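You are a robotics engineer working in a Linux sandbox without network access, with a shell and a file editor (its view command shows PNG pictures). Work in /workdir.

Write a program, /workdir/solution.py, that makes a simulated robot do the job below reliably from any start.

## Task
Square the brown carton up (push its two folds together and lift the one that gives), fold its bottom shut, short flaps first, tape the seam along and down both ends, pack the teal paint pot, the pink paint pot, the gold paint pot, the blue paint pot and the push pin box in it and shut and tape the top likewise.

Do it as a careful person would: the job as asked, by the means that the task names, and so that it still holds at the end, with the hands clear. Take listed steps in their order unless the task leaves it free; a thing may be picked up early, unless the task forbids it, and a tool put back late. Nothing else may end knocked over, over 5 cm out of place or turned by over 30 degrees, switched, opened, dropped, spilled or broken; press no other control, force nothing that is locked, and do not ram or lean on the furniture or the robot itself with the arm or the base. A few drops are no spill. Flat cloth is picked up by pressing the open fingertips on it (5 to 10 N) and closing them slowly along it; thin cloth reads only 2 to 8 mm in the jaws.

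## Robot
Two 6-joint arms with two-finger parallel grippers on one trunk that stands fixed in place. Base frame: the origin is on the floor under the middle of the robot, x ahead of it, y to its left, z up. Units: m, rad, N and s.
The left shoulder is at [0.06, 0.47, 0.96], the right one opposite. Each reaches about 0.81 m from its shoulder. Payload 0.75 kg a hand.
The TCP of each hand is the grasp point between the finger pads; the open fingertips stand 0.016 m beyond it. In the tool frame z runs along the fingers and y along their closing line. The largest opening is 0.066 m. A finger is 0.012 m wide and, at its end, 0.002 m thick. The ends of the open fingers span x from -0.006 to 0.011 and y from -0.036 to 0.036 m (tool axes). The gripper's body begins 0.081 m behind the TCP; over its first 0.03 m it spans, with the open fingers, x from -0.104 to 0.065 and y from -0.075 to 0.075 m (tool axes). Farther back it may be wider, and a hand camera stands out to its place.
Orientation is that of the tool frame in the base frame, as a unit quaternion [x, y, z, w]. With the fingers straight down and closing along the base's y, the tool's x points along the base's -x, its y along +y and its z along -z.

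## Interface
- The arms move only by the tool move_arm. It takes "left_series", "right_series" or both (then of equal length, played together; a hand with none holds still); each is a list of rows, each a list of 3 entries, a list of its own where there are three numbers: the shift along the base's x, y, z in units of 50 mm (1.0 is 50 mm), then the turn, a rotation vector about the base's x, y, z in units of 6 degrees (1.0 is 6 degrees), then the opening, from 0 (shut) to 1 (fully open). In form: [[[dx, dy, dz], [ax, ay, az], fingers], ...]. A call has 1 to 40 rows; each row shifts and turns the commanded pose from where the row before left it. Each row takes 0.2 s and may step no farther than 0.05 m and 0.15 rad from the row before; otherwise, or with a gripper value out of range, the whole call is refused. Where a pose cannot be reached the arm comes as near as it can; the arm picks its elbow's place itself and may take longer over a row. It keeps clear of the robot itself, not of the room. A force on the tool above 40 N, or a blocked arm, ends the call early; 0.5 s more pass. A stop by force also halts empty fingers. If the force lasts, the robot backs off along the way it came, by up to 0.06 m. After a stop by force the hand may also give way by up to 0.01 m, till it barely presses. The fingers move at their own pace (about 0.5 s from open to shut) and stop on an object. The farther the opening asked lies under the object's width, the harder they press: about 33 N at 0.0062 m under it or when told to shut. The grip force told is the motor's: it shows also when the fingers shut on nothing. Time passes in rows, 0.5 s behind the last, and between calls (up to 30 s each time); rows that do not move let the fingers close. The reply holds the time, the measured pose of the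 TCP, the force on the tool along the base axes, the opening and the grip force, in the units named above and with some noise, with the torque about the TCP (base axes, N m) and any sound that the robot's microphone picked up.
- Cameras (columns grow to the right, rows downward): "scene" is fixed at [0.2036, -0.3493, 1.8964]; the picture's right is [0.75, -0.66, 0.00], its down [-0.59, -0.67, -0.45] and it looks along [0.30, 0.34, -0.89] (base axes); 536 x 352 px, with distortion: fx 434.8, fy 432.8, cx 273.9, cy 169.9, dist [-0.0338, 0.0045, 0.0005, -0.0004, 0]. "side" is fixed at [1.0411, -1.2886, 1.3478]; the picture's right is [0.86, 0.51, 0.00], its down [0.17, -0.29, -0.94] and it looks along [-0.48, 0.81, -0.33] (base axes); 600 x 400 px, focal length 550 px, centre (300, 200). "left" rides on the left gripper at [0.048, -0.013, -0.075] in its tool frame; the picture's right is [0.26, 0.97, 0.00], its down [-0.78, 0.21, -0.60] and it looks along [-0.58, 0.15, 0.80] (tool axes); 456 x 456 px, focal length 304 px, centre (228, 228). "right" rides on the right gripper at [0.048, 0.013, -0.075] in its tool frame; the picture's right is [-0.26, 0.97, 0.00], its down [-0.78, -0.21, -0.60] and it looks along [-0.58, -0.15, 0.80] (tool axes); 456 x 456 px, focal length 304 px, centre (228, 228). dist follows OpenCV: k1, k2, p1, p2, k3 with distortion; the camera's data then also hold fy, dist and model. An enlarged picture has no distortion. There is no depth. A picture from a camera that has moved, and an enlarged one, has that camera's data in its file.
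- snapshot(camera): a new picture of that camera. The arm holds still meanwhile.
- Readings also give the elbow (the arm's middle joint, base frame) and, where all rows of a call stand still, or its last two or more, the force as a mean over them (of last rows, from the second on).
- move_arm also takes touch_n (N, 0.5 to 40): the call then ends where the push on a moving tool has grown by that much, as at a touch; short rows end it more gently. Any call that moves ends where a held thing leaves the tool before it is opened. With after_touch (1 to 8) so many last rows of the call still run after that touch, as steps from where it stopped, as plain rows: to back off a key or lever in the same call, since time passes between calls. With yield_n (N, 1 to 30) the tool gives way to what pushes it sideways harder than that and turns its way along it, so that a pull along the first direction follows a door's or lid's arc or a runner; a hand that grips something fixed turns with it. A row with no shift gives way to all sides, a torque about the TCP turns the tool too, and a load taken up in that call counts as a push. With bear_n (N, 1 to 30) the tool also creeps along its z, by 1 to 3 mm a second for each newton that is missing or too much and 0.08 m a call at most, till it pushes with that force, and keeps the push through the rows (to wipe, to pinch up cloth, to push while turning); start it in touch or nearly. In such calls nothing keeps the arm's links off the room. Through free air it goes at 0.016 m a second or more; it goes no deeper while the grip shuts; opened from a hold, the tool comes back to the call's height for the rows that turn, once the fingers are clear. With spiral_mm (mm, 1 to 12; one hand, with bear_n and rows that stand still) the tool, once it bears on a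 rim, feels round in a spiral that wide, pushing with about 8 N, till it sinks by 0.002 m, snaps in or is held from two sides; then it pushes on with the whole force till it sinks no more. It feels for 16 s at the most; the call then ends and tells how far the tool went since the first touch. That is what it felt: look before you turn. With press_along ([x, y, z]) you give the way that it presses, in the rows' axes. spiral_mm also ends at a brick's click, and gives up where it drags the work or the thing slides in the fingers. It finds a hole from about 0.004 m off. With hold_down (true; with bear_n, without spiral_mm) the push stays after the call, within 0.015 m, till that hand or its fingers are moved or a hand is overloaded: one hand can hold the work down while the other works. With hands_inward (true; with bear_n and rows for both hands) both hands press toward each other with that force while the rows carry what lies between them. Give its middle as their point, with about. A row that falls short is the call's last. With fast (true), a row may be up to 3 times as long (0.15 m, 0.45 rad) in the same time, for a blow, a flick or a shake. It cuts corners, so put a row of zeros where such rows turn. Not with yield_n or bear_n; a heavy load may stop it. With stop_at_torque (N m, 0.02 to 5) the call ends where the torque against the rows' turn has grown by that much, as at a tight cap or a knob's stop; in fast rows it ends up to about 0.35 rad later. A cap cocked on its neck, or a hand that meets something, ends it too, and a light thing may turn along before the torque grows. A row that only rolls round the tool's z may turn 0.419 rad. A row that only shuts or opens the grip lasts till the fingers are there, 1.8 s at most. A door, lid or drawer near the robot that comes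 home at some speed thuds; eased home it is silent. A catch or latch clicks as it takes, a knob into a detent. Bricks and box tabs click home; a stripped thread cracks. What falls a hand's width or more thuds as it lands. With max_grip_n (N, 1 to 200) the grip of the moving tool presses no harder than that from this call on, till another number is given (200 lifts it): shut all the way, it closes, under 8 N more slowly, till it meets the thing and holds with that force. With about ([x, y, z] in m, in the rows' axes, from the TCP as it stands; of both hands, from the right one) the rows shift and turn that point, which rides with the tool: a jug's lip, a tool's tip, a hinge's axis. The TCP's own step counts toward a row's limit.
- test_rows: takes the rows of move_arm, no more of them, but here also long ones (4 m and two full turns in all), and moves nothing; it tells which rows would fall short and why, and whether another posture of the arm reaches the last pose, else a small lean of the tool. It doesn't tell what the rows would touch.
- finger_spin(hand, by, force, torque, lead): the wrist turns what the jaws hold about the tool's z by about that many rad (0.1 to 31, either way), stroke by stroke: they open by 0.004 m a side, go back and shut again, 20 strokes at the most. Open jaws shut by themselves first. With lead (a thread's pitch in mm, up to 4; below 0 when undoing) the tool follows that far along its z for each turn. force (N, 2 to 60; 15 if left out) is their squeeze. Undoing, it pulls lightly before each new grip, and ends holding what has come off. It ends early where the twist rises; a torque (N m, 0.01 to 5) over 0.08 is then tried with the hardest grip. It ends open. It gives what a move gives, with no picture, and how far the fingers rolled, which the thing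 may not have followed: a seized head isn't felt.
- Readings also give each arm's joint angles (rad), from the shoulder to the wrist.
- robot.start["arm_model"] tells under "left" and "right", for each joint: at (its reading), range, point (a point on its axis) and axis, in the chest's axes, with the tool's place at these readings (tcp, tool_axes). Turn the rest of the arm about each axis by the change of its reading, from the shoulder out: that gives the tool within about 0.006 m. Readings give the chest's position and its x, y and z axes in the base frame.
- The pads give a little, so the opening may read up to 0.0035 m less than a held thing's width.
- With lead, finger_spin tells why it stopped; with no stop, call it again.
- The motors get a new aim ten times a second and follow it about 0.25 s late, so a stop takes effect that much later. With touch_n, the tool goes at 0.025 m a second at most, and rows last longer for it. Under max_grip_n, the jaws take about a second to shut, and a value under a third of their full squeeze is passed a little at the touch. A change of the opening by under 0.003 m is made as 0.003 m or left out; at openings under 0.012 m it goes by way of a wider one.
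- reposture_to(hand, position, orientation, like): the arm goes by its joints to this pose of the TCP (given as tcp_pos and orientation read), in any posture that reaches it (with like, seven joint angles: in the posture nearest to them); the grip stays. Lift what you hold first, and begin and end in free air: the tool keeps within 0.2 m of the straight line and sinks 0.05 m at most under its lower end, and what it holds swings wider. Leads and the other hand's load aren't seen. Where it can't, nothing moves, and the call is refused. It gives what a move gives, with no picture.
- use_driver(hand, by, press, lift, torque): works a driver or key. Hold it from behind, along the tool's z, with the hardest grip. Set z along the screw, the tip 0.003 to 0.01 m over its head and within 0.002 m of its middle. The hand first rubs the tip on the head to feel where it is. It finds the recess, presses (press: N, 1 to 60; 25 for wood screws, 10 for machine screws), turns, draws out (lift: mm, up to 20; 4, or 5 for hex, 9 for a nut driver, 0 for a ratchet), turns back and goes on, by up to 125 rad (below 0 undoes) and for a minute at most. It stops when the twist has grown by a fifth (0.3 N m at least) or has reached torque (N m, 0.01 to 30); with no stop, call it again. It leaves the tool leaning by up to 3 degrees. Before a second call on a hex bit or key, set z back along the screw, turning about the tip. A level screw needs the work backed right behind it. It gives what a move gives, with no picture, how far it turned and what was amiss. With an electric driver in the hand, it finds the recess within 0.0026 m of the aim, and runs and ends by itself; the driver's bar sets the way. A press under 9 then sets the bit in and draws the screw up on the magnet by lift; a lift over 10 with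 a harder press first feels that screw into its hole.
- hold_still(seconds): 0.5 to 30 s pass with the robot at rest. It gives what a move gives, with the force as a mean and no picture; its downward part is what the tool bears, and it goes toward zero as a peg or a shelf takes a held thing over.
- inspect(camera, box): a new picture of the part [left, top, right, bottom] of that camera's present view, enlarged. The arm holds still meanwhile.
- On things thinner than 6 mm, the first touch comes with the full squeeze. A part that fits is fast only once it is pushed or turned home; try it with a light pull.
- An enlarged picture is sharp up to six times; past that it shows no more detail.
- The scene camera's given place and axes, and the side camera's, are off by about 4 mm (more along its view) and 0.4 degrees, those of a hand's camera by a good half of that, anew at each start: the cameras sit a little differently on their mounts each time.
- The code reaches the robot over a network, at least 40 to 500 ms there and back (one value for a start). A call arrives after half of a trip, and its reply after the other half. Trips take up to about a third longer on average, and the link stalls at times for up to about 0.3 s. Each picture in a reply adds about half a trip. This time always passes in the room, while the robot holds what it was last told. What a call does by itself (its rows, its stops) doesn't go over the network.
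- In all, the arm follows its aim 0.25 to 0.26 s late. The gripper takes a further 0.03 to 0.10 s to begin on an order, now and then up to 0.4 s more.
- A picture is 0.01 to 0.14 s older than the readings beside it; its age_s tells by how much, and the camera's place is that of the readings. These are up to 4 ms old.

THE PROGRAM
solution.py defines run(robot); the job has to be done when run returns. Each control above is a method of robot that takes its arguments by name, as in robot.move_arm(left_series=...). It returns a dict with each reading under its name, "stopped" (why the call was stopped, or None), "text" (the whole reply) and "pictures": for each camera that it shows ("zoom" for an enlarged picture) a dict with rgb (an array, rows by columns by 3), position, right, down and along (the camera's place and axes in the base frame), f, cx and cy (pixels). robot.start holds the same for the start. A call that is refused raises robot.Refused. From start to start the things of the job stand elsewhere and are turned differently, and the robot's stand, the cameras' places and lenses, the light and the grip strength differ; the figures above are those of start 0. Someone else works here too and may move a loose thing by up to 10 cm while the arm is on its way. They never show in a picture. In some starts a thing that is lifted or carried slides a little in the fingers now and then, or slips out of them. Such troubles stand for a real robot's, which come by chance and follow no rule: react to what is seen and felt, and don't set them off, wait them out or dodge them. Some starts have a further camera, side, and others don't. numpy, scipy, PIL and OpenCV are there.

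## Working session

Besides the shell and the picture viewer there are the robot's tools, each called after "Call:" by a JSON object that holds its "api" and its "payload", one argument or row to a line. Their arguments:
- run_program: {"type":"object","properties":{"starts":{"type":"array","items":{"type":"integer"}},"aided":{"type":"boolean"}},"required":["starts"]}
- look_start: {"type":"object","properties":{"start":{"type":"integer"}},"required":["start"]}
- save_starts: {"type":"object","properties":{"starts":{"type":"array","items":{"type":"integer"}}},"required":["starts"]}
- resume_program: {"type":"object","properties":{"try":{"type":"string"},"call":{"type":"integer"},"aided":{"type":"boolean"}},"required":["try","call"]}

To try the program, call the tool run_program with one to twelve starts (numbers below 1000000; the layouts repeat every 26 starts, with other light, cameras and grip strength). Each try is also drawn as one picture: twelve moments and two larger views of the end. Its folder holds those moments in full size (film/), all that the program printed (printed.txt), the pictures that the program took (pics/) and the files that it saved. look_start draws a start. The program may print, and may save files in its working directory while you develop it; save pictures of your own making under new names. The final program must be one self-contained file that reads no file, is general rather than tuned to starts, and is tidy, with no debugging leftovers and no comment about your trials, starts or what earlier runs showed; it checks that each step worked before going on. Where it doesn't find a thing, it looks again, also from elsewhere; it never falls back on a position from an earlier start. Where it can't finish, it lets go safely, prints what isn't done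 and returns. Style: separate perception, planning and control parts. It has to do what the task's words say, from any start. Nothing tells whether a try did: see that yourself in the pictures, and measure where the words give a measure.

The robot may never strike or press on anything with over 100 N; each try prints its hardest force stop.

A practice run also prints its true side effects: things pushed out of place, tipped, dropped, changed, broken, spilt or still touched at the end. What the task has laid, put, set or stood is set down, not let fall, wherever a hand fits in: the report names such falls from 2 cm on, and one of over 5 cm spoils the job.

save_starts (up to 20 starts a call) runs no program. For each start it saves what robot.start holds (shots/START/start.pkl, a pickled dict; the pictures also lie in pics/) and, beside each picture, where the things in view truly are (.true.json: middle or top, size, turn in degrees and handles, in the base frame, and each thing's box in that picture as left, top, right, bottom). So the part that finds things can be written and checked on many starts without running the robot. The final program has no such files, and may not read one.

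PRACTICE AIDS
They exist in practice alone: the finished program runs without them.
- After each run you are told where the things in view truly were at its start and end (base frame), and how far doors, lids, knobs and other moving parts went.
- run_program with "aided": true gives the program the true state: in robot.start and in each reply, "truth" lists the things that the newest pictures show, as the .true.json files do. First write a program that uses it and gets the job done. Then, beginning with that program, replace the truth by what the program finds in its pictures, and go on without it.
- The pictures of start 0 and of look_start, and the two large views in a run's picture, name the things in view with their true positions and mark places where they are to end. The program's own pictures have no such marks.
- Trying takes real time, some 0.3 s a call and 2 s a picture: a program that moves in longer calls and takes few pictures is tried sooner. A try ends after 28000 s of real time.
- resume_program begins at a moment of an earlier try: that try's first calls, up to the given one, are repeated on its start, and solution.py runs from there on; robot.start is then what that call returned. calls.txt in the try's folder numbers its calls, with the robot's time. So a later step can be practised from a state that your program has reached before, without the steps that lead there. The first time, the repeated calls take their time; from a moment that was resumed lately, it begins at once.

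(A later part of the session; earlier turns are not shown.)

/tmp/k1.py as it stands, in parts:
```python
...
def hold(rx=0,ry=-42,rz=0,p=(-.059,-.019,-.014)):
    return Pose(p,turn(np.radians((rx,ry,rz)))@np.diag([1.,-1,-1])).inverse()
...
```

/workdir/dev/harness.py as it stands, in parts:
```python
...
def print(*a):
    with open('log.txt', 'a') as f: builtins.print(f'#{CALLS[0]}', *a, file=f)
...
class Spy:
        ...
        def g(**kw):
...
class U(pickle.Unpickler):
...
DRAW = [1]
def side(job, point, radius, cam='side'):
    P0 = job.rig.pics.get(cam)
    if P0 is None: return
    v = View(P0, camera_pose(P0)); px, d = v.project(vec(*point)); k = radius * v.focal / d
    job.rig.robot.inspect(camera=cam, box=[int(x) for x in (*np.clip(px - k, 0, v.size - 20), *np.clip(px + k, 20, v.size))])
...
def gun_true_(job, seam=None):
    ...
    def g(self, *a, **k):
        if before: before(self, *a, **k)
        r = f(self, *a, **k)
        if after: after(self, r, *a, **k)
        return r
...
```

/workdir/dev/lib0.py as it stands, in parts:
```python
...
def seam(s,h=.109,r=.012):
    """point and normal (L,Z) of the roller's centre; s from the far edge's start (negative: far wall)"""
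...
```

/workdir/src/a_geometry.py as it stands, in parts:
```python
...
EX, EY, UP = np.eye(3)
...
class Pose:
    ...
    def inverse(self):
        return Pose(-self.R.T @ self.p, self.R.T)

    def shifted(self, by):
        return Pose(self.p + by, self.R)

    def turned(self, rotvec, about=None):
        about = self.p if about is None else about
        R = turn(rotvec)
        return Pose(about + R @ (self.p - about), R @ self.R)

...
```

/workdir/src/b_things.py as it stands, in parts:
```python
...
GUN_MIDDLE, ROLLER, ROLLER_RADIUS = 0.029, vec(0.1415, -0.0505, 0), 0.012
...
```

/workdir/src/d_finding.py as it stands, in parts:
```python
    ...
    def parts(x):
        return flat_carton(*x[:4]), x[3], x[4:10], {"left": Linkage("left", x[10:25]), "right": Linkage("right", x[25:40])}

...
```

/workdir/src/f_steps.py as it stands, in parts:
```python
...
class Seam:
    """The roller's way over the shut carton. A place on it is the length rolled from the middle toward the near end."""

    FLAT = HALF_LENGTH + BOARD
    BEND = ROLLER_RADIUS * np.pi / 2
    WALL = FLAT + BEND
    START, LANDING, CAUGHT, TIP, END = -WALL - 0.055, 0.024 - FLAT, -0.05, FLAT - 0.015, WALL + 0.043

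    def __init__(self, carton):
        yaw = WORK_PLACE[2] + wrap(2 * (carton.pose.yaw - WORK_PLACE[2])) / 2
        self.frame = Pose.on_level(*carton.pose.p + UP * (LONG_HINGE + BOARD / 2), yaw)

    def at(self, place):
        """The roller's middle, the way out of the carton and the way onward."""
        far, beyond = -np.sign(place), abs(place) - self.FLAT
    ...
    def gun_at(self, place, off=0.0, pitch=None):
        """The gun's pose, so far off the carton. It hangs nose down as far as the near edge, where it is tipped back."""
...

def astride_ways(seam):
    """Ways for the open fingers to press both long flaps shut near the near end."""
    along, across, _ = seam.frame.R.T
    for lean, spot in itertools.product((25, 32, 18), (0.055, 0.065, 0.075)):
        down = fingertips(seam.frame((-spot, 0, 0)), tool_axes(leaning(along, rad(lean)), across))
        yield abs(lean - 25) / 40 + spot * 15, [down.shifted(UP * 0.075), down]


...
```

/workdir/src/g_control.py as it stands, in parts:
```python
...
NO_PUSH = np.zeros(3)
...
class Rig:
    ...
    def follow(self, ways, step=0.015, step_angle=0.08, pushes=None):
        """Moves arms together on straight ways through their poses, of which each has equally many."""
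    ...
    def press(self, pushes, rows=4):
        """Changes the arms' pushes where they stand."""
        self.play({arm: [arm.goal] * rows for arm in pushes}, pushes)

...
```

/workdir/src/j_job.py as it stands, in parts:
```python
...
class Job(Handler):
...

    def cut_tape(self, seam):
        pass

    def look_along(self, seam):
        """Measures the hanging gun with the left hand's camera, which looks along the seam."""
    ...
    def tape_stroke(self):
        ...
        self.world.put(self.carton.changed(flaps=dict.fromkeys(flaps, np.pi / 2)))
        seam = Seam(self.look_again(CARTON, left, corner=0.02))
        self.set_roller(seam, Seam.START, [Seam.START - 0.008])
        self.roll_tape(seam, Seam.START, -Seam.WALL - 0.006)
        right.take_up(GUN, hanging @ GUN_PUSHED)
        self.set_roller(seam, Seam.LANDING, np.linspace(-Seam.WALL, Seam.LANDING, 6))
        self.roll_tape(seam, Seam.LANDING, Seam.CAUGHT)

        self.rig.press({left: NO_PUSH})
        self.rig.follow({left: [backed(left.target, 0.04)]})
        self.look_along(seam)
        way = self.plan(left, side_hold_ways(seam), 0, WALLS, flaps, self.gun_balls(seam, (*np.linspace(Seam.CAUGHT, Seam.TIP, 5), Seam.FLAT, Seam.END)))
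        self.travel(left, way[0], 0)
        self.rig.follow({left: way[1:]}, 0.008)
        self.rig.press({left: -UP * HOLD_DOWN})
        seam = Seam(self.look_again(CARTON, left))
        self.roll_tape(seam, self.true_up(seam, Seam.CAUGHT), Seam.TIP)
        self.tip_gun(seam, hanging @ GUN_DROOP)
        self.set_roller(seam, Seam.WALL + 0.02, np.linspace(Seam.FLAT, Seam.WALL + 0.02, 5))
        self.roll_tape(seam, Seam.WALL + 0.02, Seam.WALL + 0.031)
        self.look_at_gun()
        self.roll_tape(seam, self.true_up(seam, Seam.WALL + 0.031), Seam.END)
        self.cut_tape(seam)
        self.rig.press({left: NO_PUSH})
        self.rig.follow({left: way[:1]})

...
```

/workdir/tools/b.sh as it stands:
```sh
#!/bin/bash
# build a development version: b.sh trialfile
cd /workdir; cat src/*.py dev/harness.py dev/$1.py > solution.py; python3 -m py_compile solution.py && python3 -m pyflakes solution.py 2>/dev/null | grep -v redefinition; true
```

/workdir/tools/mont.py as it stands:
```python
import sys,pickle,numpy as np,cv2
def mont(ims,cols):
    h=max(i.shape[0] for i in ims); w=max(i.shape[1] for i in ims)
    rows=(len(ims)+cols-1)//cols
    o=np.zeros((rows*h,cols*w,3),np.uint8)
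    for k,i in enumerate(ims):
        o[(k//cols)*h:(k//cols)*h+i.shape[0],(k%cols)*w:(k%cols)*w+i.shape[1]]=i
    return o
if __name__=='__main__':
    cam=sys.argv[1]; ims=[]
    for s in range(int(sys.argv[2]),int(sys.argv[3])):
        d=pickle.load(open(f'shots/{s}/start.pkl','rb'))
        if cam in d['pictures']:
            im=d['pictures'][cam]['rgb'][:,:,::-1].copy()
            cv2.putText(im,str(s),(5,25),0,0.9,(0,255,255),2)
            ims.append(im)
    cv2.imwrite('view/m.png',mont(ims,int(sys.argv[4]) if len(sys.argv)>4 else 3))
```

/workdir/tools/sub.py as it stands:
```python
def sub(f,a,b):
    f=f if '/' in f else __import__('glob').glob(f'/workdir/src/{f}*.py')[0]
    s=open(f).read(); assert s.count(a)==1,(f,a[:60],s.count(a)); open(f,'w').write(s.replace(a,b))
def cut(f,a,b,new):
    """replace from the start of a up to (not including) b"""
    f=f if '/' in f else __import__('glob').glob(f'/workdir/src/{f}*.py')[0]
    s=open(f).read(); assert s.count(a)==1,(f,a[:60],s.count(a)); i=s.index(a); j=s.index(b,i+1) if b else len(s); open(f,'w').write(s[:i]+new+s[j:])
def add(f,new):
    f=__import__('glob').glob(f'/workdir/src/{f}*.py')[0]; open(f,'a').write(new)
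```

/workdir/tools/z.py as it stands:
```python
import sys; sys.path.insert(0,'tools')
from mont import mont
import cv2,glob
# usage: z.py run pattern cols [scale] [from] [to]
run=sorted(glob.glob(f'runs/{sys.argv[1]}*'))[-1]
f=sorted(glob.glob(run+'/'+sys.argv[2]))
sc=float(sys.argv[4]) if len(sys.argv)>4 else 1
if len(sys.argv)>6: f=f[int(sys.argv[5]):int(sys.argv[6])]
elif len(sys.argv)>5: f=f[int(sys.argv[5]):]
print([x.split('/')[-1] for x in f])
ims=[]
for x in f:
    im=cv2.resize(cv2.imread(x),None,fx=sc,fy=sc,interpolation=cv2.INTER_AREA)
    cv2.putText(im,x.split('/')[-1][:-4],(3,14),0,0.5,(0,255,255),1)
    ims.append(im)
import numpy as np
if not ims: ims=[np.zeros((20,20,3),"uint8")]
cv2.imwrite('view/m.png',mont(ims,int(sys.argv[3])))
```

Call:
{"api": "resume_program", "payload": {
  "try": "125_start8",
  "call": 342,
  "aided": true
}}

```text
start 8: the program ran to its end; ended at 663 s after 13 calls; force stops 0; side effects: kit carton back bottom is still touched; kit gun is still touched; picture: runs/126_start8/film.png
truly, at the start (base frame, m): brown carton middle [0.332, 0.063, 0.742], turned -77.0 degrees; teal paint pot middle [0.48, 0.229, 0.76], turned -52.0 degrees; brown carton inside top [0.291, 0.054, 0.818], turned -77.0 degrees; pink paint pot middle [0.498, 0.382, 0.76], turned -85.0 degrees; gold paint pot middle [0.692, -0.212, 0.76], turned -76.0 degrees; blue paint pot middle [0.683, -0.313, 0.76], turned -72.0 degrees; push pin box middle [0.267, 0.233, 0.757], turned -80.0 degrees; brown carton left top flap middle [0.405, 0.111, 0.748], turned to 0.0 degrees (shut 90.0, open 0.0); brown carton left wall middle [0.325, 0.093, 0.748], turned to 2.0 degrees (shut 90.0, open 0.0); brown carton front top flap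 middle [0.416, 0.083, 0.742], turned to 0.0 degrees (shut 90.0, open 0.0); brown carton left bottom flap middle [0.245, 0.074, 0.748], turned to 0.0 degrees (shut 90.0, open 0.0); brown carton front bottom flap middle [0.248, 0.044, 0.742], turned to 0.0 degrees (shut 90.0, open 0.0); red tape gun middle [0.381, -0.377, 0.769], turned 8.0 degrees; brown carton back top flap middle [0.45, -0.063, 0.751], turned to 0.0 degrees (shut 90.0, open 0.0); brown carton back wall middle [0.365, -0.083, 0.751], turned to 178.0 degrees (shut 90.0, open 0.0); carton leaflet middle [0.724, 0.112, 0.873], turned -93.0 degrees
truly, at the end (base frame, m): brown carton middle [0.396, -0.121, 0.864], turned -26.0 degrees; teal paint pot middle [0.603, 0.401, 0.76], turned -17.0 degrees; brown carton inside top [0.429, -0.052, 0.906], turned -26.0 degrees; pink paint pot middle [0.498, 0.382, 0.76], turned -85.0 degrees; gold paint pot middle [0.692, -0.212, 0.76], turned -76.0 degrees; blue paint pot middle [0.683, -0.313, 0.76], turned -72.0 degrees; push pin box middle [0.328, 0.353, 0.757], turned -81.0 degrees; brown carton back bottom flap middle [0.448, -0.018, 0.912], turned to 90.3 degrees (shut 90.0, open 0.0); brown carton back wall middle [0.464, 0.017, 0.864], turned to 90.8 degrees (shut 90.0, open 0.0); red tape gun middle [0.272, 0.016, 0.978], turned -26.0 degrees; brown carton left bottom flap middle [0.368, -0.023, 0.908], turned to 90.0 degrees (shut 90.0, open 0.0); brown carton right bottom flap middle [0.492, -0.082, 0.908], turned to 90.0 degrees (shut 90.0, open 0.0); brown carton front bottom flap middle [0.412, -0.087, 0.912], turned to 90.2 degrees (shut 90.0, open 0.0); brown carton left wall middle [0.334, -0.006, 0.864], turned to 89.2 degrees (shut 90.0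, open 0.0); brown carton back top flap middle [0.464, 0.016, 0.778], turned to 0.7 degrees (shut 90.0, open 0.0); brown carton left top flap middle [0.333, -0.006, 0.781], turned to -1.0 degrees (shut 90.0, open 0.0)
truly, parts that move: brown carton left top flap turns from 90 (shut) to 0 (open) degrees: 0 at the start, -1.1 to 0 on the way, -1 at the end; brown carton left wall turns from 90 (shut) to 0 (open) degrees: 2 at the start, 2 to 89.2 on the way, 89.2 at the end; brown carton front top flap turns from 90 (shut) to 0 (open) degrees: 0 at the start, 0 to 2.4 on the way, 2.3 at the end; brown carton left bottom flap turns from 90 (shut) to 0 (open) degrees: 0 at the start, 0 to 90 on the way, 90 at the end; brown carton front bottom flap turns from 90 (shut) to 0 (open) degrees: 0 at the start, 0 to 90.3 on the way, 90.2 at the end; brown carton back top flap turns from 90 (shut) to 0 (open) degrees: 0 at the start, 0 to 1.1 on the way, 0.7 at the end; brown carton back wall turns from 90 (shut) to 0 (open) degrees: 178 at the start, 90.8 to 178 on the way, 90.8 at the end; brown carton back bottom flap turns from 90 (shut) to 0 (open) degrees: 49.6 at the start, 49.6 to 90.3 on the way, 90.3 at the end
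```

```bash
cd /workdir && cut -c1-90 runs/126*/log.txt; ls runs/126*/pics | tail -8
```

```text
#343     heard: rip 
#343      tape -128 -0 -44 19 | T -126 -5 -45 psi -65 C 430 -52 -26 sw -0.4/-0.0 grip 7/14
#344      tape -129 1 -47 19 | T -125 -5 -48 psi -54 C 430 -52 -26 sw -0.8/-0.0 grip 8/15
#345      tape -129 -2 -60 19 | T -126 -8 -61 psi -47 C 430 -52 -26 sw -1.1/-0.5 grip 7/14
#346      tape -129 -4 -70 19 | T -125 -9 -69 psi -45 C 430 -52 -26 sw -1.3/-0.8 grip 6/13
#347      tape -130 -2 -74 19 | T -128 -8 -75 psi -43 C 430 -52 -26 sw -1.2/-0.5 grip 7/14
#348      tape -131 -3 -81 19 | T -127 -9 -82 psi -42 C 430 -52 -26 sw -1.3/-0.5 grip 6/13
#351      tape -132 -3 -83 19 | T -130 -8 -84 psi -40 C 430 -52 -26 sw -1.0/-0.4 grip 6/13
#352      tape -137 -2 -84 19 | T -134 -7 -85 psi -37 C 430 -52 -26 sw -0.4/-0.0 grip 6/13
#353      tape -143 -1 -83 19 | T -141 -7 -85 psi -33 C 430 -52 -26 sw -0.4/0.0 grip 6/13
#355 end, cpu 0.2 TRUE bB=90 fB=90 lB=90 lW=89 rB=90
392_zoom.json
392_zoom.png
393_zoom.json
393_zoom.png
398_zoom.json
398_zoom.png
```

```bash
cd /workdir && python3 tools/z.py 126 'pics/39[238]_zoom.png' 3 1.3; ls start0/pics; grep -n "" /dev/null; python3 - <<'E'
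import glob
print(glob.glob('/workdir/view/*leaf*')+glob.glob('/workdir/view/*gun*'))
E
```

```text
['392_zoom.png', '393_zoom.png', '398_zoom.png']
000_left.json
000_left.png
000_right.json
000_right.png
000_scene.json
000_scene.png
000_side.json
000_side.png
[]
```

View /workdir/view/m.png

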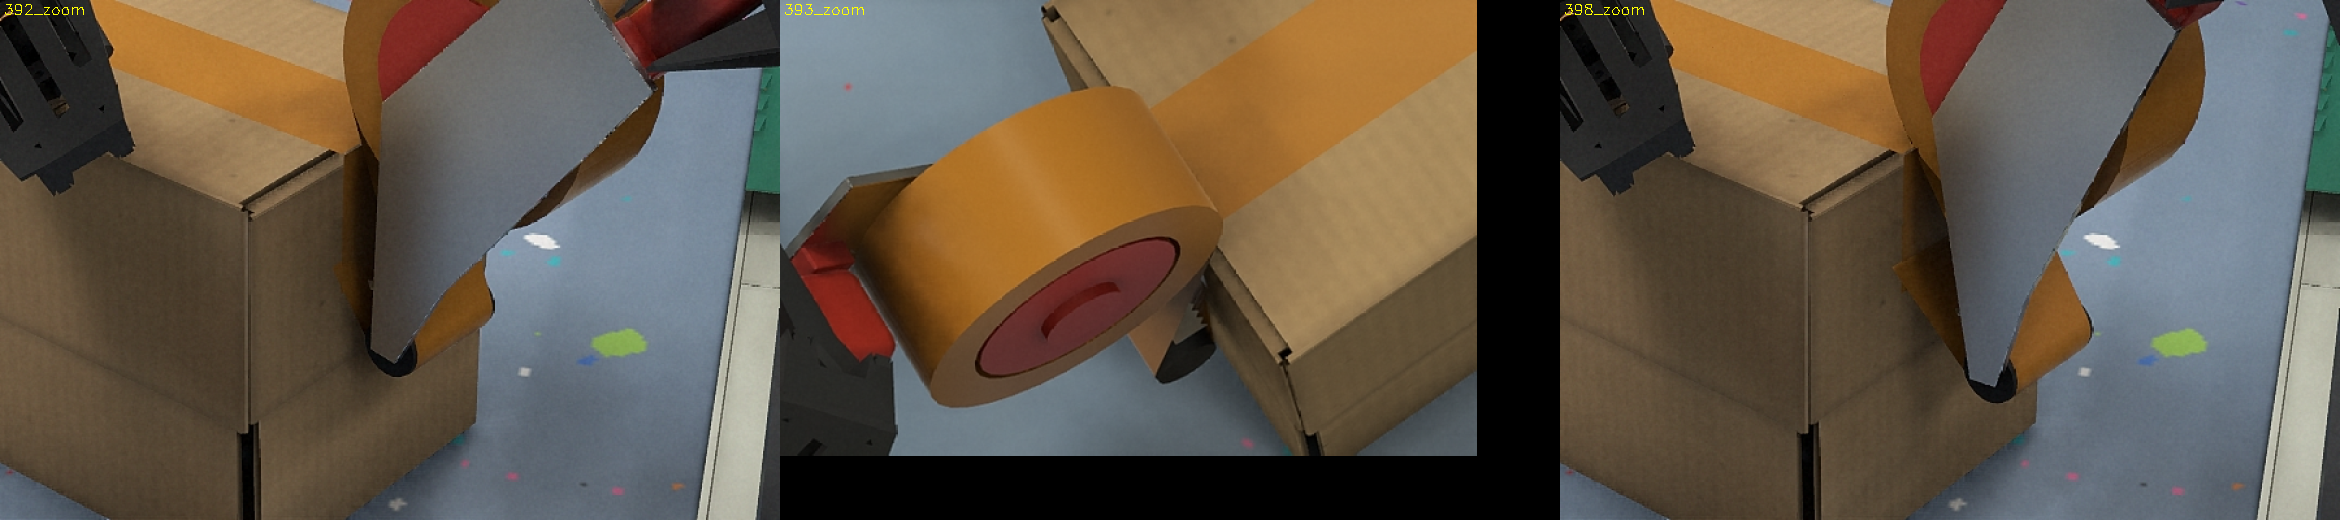

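```bash
cd /workdir && cat > dev/t.py <<'E'
RESUME=('125_start8','cut')
def go(job,seam,depth,off,pitch,push=NO_PUSH,yaw=0):
    r=job.right; g=seam.gun_at(Seam.WALL,off*1e-3,rad(pitch)).shifted(-UP*depth*1e-3); g=g.turned(UP*rad(yaw),g(ROLLER))
    job.rig.follow({r:[g@r.hold.inverse()]},.008,pushes={r:push})
    print(depth,off,pitch,yaw,r.force,gun_true_(job,seam))
    return any('snap' in s for s in job.rig.sounds)
def trial(job):
    DRAW[0]=0; seam=Seam(job.carton); job.rig.sounds.clear()
    for a in [(43,7,-66)]+[(43,7+15*k,-66+6*k) for k in range(1,8)]+[(43,112,-24+8*k) for k in range(1,7)]+[(43-20*k,112,24) for k in range(1,6)]:
        if go(job,seam,*a): break
    side(job,seam.frame((-.16,0,-.05)),.15)
E
tools/b.sh t
```

```text
(no output)
```

Call:
{"api": "resume_program", "payload": {
  "try": "125_start8",
  "call": 342,
  "aided": true
}}

```text
start 8: the program ran to its end; ended at 659 s after 8 calls; force stops 0; side effects: kit carton back bottom is still touched; kit gun is still touched; picture: runs/127_start8/film.png
truly, at the start (base frame, m): brown carton middle [0.332, 0.063, 0.742], turned -77.0 degrees; teal paint pot middle [0.48, 0.229, 0.76], turned -52.0 degrees; brown carton inside top [0.291, 0.054, 0.818], turned -77.0 degrees; pink paint pot middle [0.498, 0.382, 0.76], turned -85.0 degrees; gold paint pot middle [0.692, -0.212, 0.76], turned -76.0 degrees; blue paint pot middle [0.683, -0.313, 0.76], turned -72.0 degrees; push pin box middle [0.267, 0.233, 0.757], turned -80.0 degrees; brown carton left top flap middle [0.405, 0.111, 0.748], turned to 0.0 degrees (shut 90.0, open 0.0); brown carton left wall middle [0.325, 0.093, 0.748], turned to 2.0 degrees (shut 90.0, open 0.0); brown carton front top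 flap middle [0.416, 0.083, 0.742], turned to 0.0 degrees (shut 90.0, open 0.0); brown carton left bottom flap middle [0.245, 0.074, 0.748], turned to 0.0 degrees (shut 90.0, open 0.0); brown carton front bottom flap middle [0.248, 0.044, 0.742], turned to 0.0 degrees (shut 90.0, open 0.0); red tape gun middle [0.381, -0.377, 0.769], turned 8.0 degrees; brown carton back top flap middle [0.45, -0.063, 0.751], turned to 0.0 degrees (shut 90.0, open 0.0); brown carton back wall middle [0.365, -0.083, 0.751], turned to 178.0 degrees (shut 90.0, open 0.0); carton leaflet middle [0.724, 0.112, 0.873], turned -93.0 degrees
truly, at the end (base frame, m): brown carton middle [0.396, -0.121, 0.864], turned -26.0 degrees; teal paint pot middle [0.603, 0.401, 0.76], turned -17.0 degrees; brown carton inside top [0.429, -0.052, 0.906], turned -26.0 degrees; pink paint pot middle [0.498, 0.382, 0.76], turned -85.0 degrees; gold paint pot middle [0.692, -0.212, 0.76], turned -76.0 degrees; blue paint pot middle [0.683, -0.313, 0.76], turned -72.0 degrees; push pin box middle [0.328, 0.353, 0.757], turned -81.0 degrees; brown carton back bottom flap middle [0.448, -0.018, 0.912], turned to 90.3 degrees (shut 90.0, open 0.0); brown carton back wall middle [0.464, 0.017, 0.864], turned to 90.8 degrees (shut 90.0, open 0.0); red tape gun middle [0.209, 0.046, 1.016], turned -26.0 degrees; brown carton left bottom flap middle [0.368, -0.023, 0.908], turned to 90.0 degrees (shut 90.0, open 0.0); brown carton right bottom flap middle [0.492, -0.082, 0.908], turned to 90.0 degrees (shut 90.0, open 0.0); brown carton front bottom flap middle [0.412, -0.087, 0.912], turned to 90.2 degrees (shut 90.0, open 0.0); brown carton left wall middle [0.334, -0.006, 0.864], turned to 89.2 degrees (shut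 90.0, open 0.0); brown carton right wall middle [0.526, -0.098, 0.864], turned to 89.2 degrees (shut 90.0, open 0.0); brown carton back top flap middle [0.464, 0.016, 0.778], turned to 0.6 degrees (shut 90.0, open 0.0)
truly, parts that move: brown carton left top flap turns from 90 (shut) to 0 (open) degrees: 0 at the start, 0 to 0 on the way, 0 at the end; brown carton left wall turns from 90 (shut) to 0 (open) degrees: 2 at the start, 2 to 89.2 on the way, 89.2 at the end; brown carton front top flap turns from 90 (shut) to 0 (open) degrees: 0 at the start, 0 to 0 on the way, 0 at the end; brown carton left bottom flap turns from 90 (shut) to 0 (open) degrees: 0 at the start, 0 to 90 on the way, 90 at the end; brown carton front bottom flap turns from 90 (shut) to 0 (open) degrees: 0 at the start, 0 to 90.2 on the way, 90.2 at the end; brown carton back top flap turns from 90 (shut) to 0 (open) degrees: 0 at the start, 0 to 0.6 on the way, 0.6 at the end; brown carton back wall turns from 90 (shut) to 0 (open) degrees: 178 at the start, 90.8 to 178 on the way, 90.8 at the end; brown carton back bottom flap turns from 90 (shut) to 0 (open) degrees: 90.3 at the start, 90.3 to 90.3 on the way, 90.3 at the end
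```

```bash
cd /workdir && grep -v " tape \|heard: rip $" runs/127*/log.txt | cut -c1-100; python3 tools/z.py 127 'pics/*_zoom.png' 1 1.3 -1
```

```text
#343 43 7 -66 0 [ 2.7 -9.7 -1.1] | T -126 -5 -45 psi -65 C 430 -52 -26 sw -0.4/-0.0 grip 7/14
#344 43 22 -60 0 [-0.7  0.8 -9. ] | T -143 -7 -47 psi -59 C 430 -52 -26 sw -0.9/-0.1 grip 6/14
#345 43 37 -54 0 [-0.7  0.4 -9.1] | T -154 -7 -45 psi -54 C 430 -52 -26 sw -0.7/0.0 grip 6/14
#346 43 52 -48 0 [ 0.4 -0.4 -9. ] | T -170 -7 -46 psi -48 C 430 -52 -26 sw -0.6/-0.1 grip 6/14
#347 43 67 -42 0 [-0.5 -0.2 -9.3] | T -185 -6 -46 psi -42 C 430 -52 -26 sw -0.7/-0.1 grip 8/15
#348 43 82 -36 0 [-1.9  5.6 -6.4] | T -198 -5 -44 psi -36 C 430 -52 -26 sw -0.2/0.3 grip 7/15
#349     heard: snap 
#349 43 97 -30 0 [-0.6  3.2 -7.9] | T -216 -7 -46 psi -29 C 430 -52 -26 sw -0.3/-0.1 grip 6/13
#350 end, cpu 0.2 TRUE bB=90 fB=90 lB=90 lW=89 rB=90 rW=89
['393_zoom.png']
```

```bash
cd /workdir && PYTHONPATH=tools python3 - <<'E'
from sub import *
sub('f','FLAT - 0.015, WALL + 0.043','FLAT - 0.015, WALL + 0.048')
sub('j','''    def cut_tape(self, seam):
        pass

''','')
sub('j','''        self.cut_tape(seam)
''','''        self.rig.follow({right: [seam.gun_at(Seam.END, 0.008) @ right.hold.inverse()]}, 0.004, pushes={right: NO_PUSH})
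        self.rig.follow({right: [pose @ right.hold.inverse() for pose in seam.parting()]}, 0.012)
''')
sub('f','''

def astride_ways''','''
    def parting(self):
        """The gun's poses as it is tipped up and drawn away from the end of the tape, till that parts."""
        return [self.gun_at(self.END, 0.008 + 0.115 * share, rad(-66 + 45 * share)).shifted(UP * 0.05 * share)
                for share in np.linspace(0.125, 1, 8)]


def astride_ways''')
sub('j','''        self.rig.press({left: NO_PUSH})
        self.rig.follow({left: way[:1]})
''','''        self.rig.press({left: NO_PUSH})
        self.rig.follow({left: way[:1]})
''')
E
sed -n '/    def tape_stroke/,/    def tape_holds/p' src/j_job.py; OMP_NUM_THREADS=1 python3 tools/dry2.py 0,8 _square_up _fold_shut tape _turn_over _pack _fold_shut tape; tools/b.sh all; cat dev/all.py
```

```text
    def tape_stroke(self):
        """Holds the flaps shut with the left hand and draws the tape up the far end, along the seam and down the near end."""
        left, right, end = self.left, self.right, self.carton.upper_end
        flaps = [(wall, end) for wall in WALLS]
        seam = Seam(self.carton)
        self.travel(right, seam.gun_at(Seam.START, 0.045).shifted(UP * 0.02) @ right.hold.inverse())
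        self.look_along(seam)
        hanging = right.hold
        astride = self.approach(CARTON, lambda: {left: self.plan(
            left, astride_ways(Seam(self.carton)), FULL_OPENING, WALLS, flaps, self.gun_balls(Seam(self.carton), (Seam.START, -0.12, Seam.CAUGHT)))},
            FULL_OPENING, flaps=dict.fromkeys(flaps, 0.1))[left]
        self.rig.follow({left: astride}, 0.008, pushes={left: -UP * 8})
        self.rig.press({left: -UP * HOLD_DOWN})
        self.world.put(self.carton.changed(flaps=dict.fromkeys(flaps, np.pi / 2)))
        seam = Seam(self.look_again(CARTON, left, corner=0.02))
        self.set_roller(seam, Seam.START, [Seam.START - 0.008])
        self.roll_tape(seam, Seam.START, -Seam.WALL - 0.006)
        right.take_up(GUN, hanging @ GUN_PUSHED)
        self.set_roller(seam, Seam.LANDING, np.linspace(-Seam.WALL, Seam.LANDING, 6))
        self.roll_tape(seam, Seam.LANDING, Seam.CAUGHT)

        self.rig.press({left: NO_PUSH})
        self.rig.follow({left: [backed(left.target, 0.04)]})
        self.look_along(seam)
        way = self.plan(left, side_hold_ways(seam), 0, WALLS, flaps, self.gun_balls(seam, (*np.linspace(Seam.CAUGHT, Seam.TIP, 5), Seam.FLAT, Seam.END)))
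        self.travel(left, way[0], 0)
        self.rig.follow({left: way[1:]}, 0.008)
        self.rig.press({left: -UP * HOLD_DOWN})
        seam = Seam(self.look_again(CARTON, left))
        self.roll_tape(seam, self.true_up(seam, Seam.CAUGHT), Seam.TIP)
        self.tip_gun(seam, hanging @ GUN_DROOP)
        self.set_roller(seam, Seam.WALL + 0.02, np.linspace(Seam.FLAT, Seam.WALL + 0.02, 5))
        self.roll_tape(seam, Seam.WALL + 0.02, Seam.WALL + 0.031)
        self.look_at_gun()
        self.roll_tape(seam, self.true_up(seam, Seam.WALL + 0.031), Seam.END)
        self.rig.follow({right: [seam.gun_at(Seam.END, 0.008) @ right.hold.inverse()]}, 0.004, pushes={right: NO_PUSH})
        self.rig.follow({right: [pose @ right.hold.inverse() for pose in seam.parting()]}, 0.012)
        self.rig.press({left: NO_PUSH})
        self.rig.follow({left: way[:1]})

    def tape_holds(self, arm):
 0 | tape 2s calls 71 mr 0.04 ml 0.23 | tape 1s calls 71 mr 0.04 ml 0.14 r:deck 9
 8 | tape 1s calls 71 mr 0.01 ml 0.23 | tape 1s calls 71 mr 0.01 ml 0.14 r:deck 9
RESUME=None
def trial(job):
    DRAW[0]=0
    all_steps(job)
```

```bash
cd /workdir; ls; wc -l src/*.py solution.py; cat tools/b.sh; cat tools/s.sh; cat dev/harness.py
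```

```text
__pycache__
dev
old
pics
runs
shots
solution.py
src
start0
tools
view
   268 src/a_geometry.py
   155 src/b_things.py
   187 src/c_vision.py
   119 src/d_finding.py
   219 src/e_planning.py
   337 src/f_steps.py
   248 src/g_control.py
   194 src/h_worker.py
   120 src/i_items.py
   540 src/j_job.py
    15 src/k_run.py
  2554 solution.py
  4956 total
#!/bin/bash
# build a development version: b.sh trialfile
cd /workdir; cat src/*.py dev/harness.py dev/$1.py > solution.py; python3 -m py_compile solution.py && python3 -m pyflakes solution.py 2>/dev/null | grep -v redefinition; true
#!/bin/bash
# s.sh N : summary of the newest N runs
cd /workdir; for d in $(ls -d runs/* | tail -${1:-1}); do echo "=== $d: $(grep -h -E 'done:' $d/log.txt | tail -1 | cut -c1-60) $(grep -h 'end, cpu' $d/log.txt | cut -c1-22)"; grep -h -E "trouble|FAILED|Error|^Trouble|force|thud|tape_holds.*False|> search" $d/log.txt | cut -c1-${2:-170} | head -${3:-12}; done


# ---------------------------------------------------------------- development harness
import builtins, glob, io, pickle, time, traceback
np.set_printoptions(precision=3, suppress=True, linewidth=200)
CALLS = [0]; TRUE = {}; REC = []; JOB = [None]
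def print(*a):
    with open('log.txt', 'a') as f: builtins.print(f'#{CALLS[0]}', *a, file=f)
def mm(v): return ' '.join(f'{x*1e3:.1f}' for x in np.ravel(v))
def m0(v): return ' '.join(f'{x*1e3:.0f}' for x in np.ravel(v))
def dg(v): return ' '.join(f'{math.degrees(x):.1f}' for x in np.ravel(v))
def angles():
    t = TRUE.get('brown carton inside', {})
    return 'TRUE ' + ' '.join(n.split()[2][0] + n.split()[3][0].upper() + f"={t['now']:.0f}" for n, t in sorted(TRUE.items()) if 'now' in t and t['fresh'] and abs(t['now']) > 1 and 'back wall' not in n)
class Spy:
    def __init__(s, r): s._r = r; s.start = r.start; s.Refused = r.Refused
    def __getattr__(s, n):
        f = getattr(s._r, n)
        def g(**kw):
            CALLS[0] += 1; r = f(**kw)
            if 'truth' in r:
                for t in TRUE.values(): t['fresh'] = False
                TRUE.update({t['name']: {**t, 'fresh': True} for t in r['truth']})
            ex = [l for l in r['text'].split('\n') if l.startswith('heard')]
            if ex or r.get('stopped'): print('   ', *ex, r.get('stopped') or '')
            if n == 'move_arm' and JOB[0]:
                for a in JOB[0].arms:
                    if a.hand + '_series' in kw:
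                        a.read(r); REC.append((CALLS[0], a.hand, a.goal, a.q, a.nominal.joints([a.aim])[0], a.heading, a.push, a.force, r[a.hand + '_wrist_torque'], len(kw[a.hand + '_series'])))
                        if VERBOSE[0]:
                            g = a.target.gap_to(a.pose)
                            print('     ', a.hand[0], 'p', ' '.join(f'{x*1e3:.0f}' for x in a.pose.p), '| off', mm(g[:3]), '|', dg(g[3:]), '| push', a.push.round(0), 'F', a.force.round(0), 'w', mm(a.width))
                if VERBOSE[0] > 1: print('     ', angles())
            return r
        return g
VERBOSE = [0]
class P(pickle.Pickler):
    def persistent_id(s, o):
        if isinstance(o, Spy): return 'robot'
        if isinstance(o, type) and globals().get(o.__name__) is o: return o.__name__
class U(pickle.Unpickler):
    def persistent_load(s, i): return s.robot if i == 'robot' else globals()[i]
def checkpoint(job, tag):
    with open(f'cp_{tag}_{CALLS[0]}.pkl', 'wb') as f: P(f).dump((job, TRUE))
    print('== checkpoint', tag, '|', angles())
def restore(robot, run, tag):
    f = sorted(glob.glob(f'/workdir/runs/{run}*/cp_{tag}_*.pkl'))[0]
    u = U(open(f, 'rb')); u.robot = robot; job, t = u.load(); TRUE.update(t); CALLS[0] = int(f.split('_')[-1][:-4]); return job
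TNAME = {GUN: 'red tape gun', CARTON: 'brown carton', LEAFLET: 'carton leaflet'}
def compare(thing):
    t = TRUE.get(TNAME.get(thing.name, thing.name))
    if thing.name == CARTON:
        fl = ' '.join(w[0] + 'TB'[e > 0] + f'={math.degrees(a):.0f}' for (w, e), a in sorted(thing.flaps.items()) if abs(a) > .02)
        f = thing.wall_frame('front')
        return f'EST corner {dg(thing.corner)} {fl} front {mm(f.p)} yaw {dg(f.yaw)} | {angles()} front {t and (t["centre"], t["yaw"], t["tilt"])}'
    return f'EST {thing.name} {mm(thing.pose.p)} yaw {dg(thing.pose.yaw)} TRUE {t and (t["centre"], t["yaw"], t["tilt"], t["fresh"])}'
_measure = measure
def measure(views, thing, *a, **k):
    out, fit = _measure(views, thing, *a, **k)
    print('   measure', f'share {fit.share:.2f} of {fit.seen}', compare(out))
    if DRAW[0] > 1:
        with open(f'm_{CALLS[0]:03d}_{thing.name[:4]}.pkl', 'wb') as f: P(f).dump((views, thing, a, k, TRUE))
    if DRAW[0]:
        for i, v in enumerate(views):
            im = np.clip(v.rgb[..., ::-1] * 300, 0, 255).astype('uint8').copy()
            o = Outline(v, v.pose, Boxes(out.boxes() + [Box(b.name, b.pose, b.half, None, b.drum) for b in a[0]]))
            if len(o.index):
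                for p, inner, d, c in zip(o.pixels, o.inner, *o.search(v, np.full(len(o.index), 4.))):
                    cv2.circle(im, tuple(int(round(x * 8)) for x in p), 10, ((255, 128, 0) if inner else (0, 255, 0)) if abs(d) < 2 and c > .15 else (0, 0, 255), -1, cv2.LINE_AA, 3)
            cv2.imwrite(f'fit_{CALLS[0]:03d}_{thing.name[:4]}{i}.png', im)
    return out, fit
DRAW = [1]
def side(job, point, radius, cam='side'):
    P0 = job.rig.pics.get(cam)
    if P0 is None: return
    v = View(P0, camera_pose(P0)); px, d = v.project(vec(*point)); k = radius * v.focal / d
    job.rig.robot.inspect(camera=cam, box=[int(x) for x in (*np.clip(px - k, 0, v.size - 20), *np.clip(px + k, 20, v.size))])
def run(robot):
    robot = Spy(robot); t0 = time.process_time()
    if RESUME: job = restore(robot, *RESUME)
    else:
        job = Job(robot); job.rig.pics = {k: v for k, v in robot.start['pictures'].items() if k in ('side', 'scene')}
    JOB[0] = job
    try: trial(job)
    except Exception: print(traceback.format_exc())
    print('end, cpu', round(time.process_time() - t0, 1), angles()); pickle.dump(REC, open('rec.pkl', 'wb'))
angles_ = angles
side_ = side
def gun_truth(G0):
    from scipy.optimize import least_squares
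    t = TRUE['red tape gun']; c = vec(*t['centre']); hd = vec(*t['handles'][0]) - c
    def res(v):
        G = turn(v) @ G0
        return np.r_[(G @ [-.0931, -.0176, 0] - hd) / .0006, (math.degrees(math.acos(np.clip(G[2, 2], -1, 1))) - t['tilt']) / .4, wrap(math.atan2(G[1, 0], G[0, 0]) - rad(t['yaw'])) * math.hypot(G[0, 0], G[1, 0]) / .006, v * .5]
    return Pose(c, turn(least_squares(res, np.zeros(3)).x) @ G0)
def gun_true_(job, seam=None):
    if not TRUE.get('red tape gun', {}).get('fresh'): return ''
    est = job.right.pose @ job.right.hold; g = gun_truth(est.R); h = g.inverse() @ job.right.pose
    out = f'| hold {mm(h.p)} rot {dg(rotvec_of(h.R @ np.diag([1., -1, -1])))}'
    if seam:
        t = TRUE['brown carton']; yaw = rad(t['yaw']); c = vec(*t['centre']); f = Pose.on_level(*c + heading(yaw + np.pi / 2) * (HALF_WIDTH + BOARD / 2) + UP * (LONG_HINGE + BOARD / 2), yaw)
        if np.linalg.norm(f.p - seam.frame.p) > .05: f = Pose.on_level(*c - heading(yaw + np.pi / 2) * (HALF_WIDTH + BOARD / 2) + UP * (LONG_HINGE + BOARD / 2), yaw)
        out = f'| T {m0(f.inverse()(g(ROLLER)))} psi {math.degrees(math.atan2(-g.R[:, 0] @ seam.frame.R[:, 0], -g.R[2, 0])):.0f} C {m0(f.p[:2])} {t["yaw"]:.0f} sw {math.degrees(math.asin(g.R[:, 0] @ seam.frame.R[:, 1])):.1f}/{math.degrees(math.asin(est.R[:, 0] @ seam.frame.R[:, 1])):.1f} grip {m0(f.inverse()(g(GUN_GRIP))[1])}/{m0(seam.frame.inverse()(est(GUN_GRIP))[1])}'
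    else: out += f' EST {mm(job.right.hold.inverse().p)} rot {dg(rotvec_of(job.right.hold.inverse().R @ np.diag([1., -1, -1])))}'
    return out
def _wrap(cls, name, after=None, before=None):
    f = getattr(cls, name)
    def g(self, *a, **k):
        if before: before(self, *a, **k)
        r = f(self, *a, **k)
        if after: after(self, r, *a, **k)
        return r
    setattr(cls, name, g)
def _short(a): return ' '.join(x if isinstance(x, str) else x.hand if isinstance(x, Arm) else '' for x in a)
for _n in 'lay_straight open_out stand_up steer fold_pair fold_long_flaps press_shut roll_over put_in nudge shift_item take_gun tape_stroke put_back back_off search set_roller'.split():
    _wrap(Job, _n, before=lambda s, *a, _n=_n, **k: print('>', _n, _short(a), '|', angles()))
_wrap(Job, 'tape_holds', after=lambda s, r, arm: print('tape_holds', arm.hand, r))
_wrap(Job, 'take_gun', after=lambda s, r: print('gun taken', mm(s.right.width), gun_true_(s)))
_wrap(Job, 'look_at_gun', after=lambda s, r, *a: print('gun seen', r, gun_true_(s)))
_wrap(Job, 'look_at_load', after=lambda s, r, arm: print('hold', mm(arm.hold.p), dg(rotvec_of(arm.hold.R)), mm(arm.width), TRUE.get(arm.held, {}).get('tilt')))
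_wrap(Rig, 'drive', after=lambda s, r, *a: print('     drive', mm(r), [round(float(np.linalg.norm(a.push)), 1) for a in s.arms.values()], angles(), TRUE.get('brown carton', {}).get('centre')))
def _follow(s, r, ways, *a, **k):
    job = JOB[0]
    if s.right in ways and s.right.held == GUN and 'brown carton' in TRUE and True:
        seam = Seam(job.carton)
        if np.linalg.norm(s.right.pose(s.right.contact) - seam.frame.p) < .17:
            print('     tape', m0(seam.frame.inverse()(s.right.pose(s.right.contact))), m0(s.right.width), gun_true_(job, seam))
    elif len(ways) == 2 and np.any(s.left.push) and np.any(s.right.push) and sys._getframe(2).f_code.co_name in ('squeeze', 'roll_over'):
        t = TRUE.get('brown carton', {})
        print('     span', mm(np.linalg.norm(s.right.pose.p - s.left.pose.p) - np.linalg.norm(s.right.target.p - s.left.target.p)), angles(), t.get('centre'), t.get('tilt'))
import sys
_ts = tape_shown
def tape_shown(view, points, across):
    r = _ts(view, points, across)
    row = points[:, None] + np.outer(np.add.outer((-0.01, 0.01, -0.045, 0.045), (-0.004, 0, 0.004)), across)
    rgb = view.colours_at(view.project(row)[0]).reshape(-1, 4, 3, 3).mean(2); red = rgb[..., 0] - rgb[..., 1]
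    print('   redness', ' '.join(f'{x:.1f}' if ok else '-' for x, ok in zip(red[:, :2].min(1) / red[:, 2:].mean(1), view.shows(row).all(1))))
    with open(f'ts_{CALLS[0]}.pkl', 'wb') as f: P(f).dump((view, points, across))
    return r
_wrap(Rig, 'follow', after=_follow)
TAGS = 'surveyed square bottom btaped over packed top done'.split()
def all_steps(job, first=0, last=8):
    for k, (what, step) in list(enumerate(job.steps()))[first:last]:
        t0 = time.process_time()
        try: step()
        except Trouble:
            print('FAILED', what, traceback.format_exc()); job.back_off(); return
        print('done:', what, 'cpu', round(time.process_time() - t0)); checkpoint(job, TAGS[k])
```

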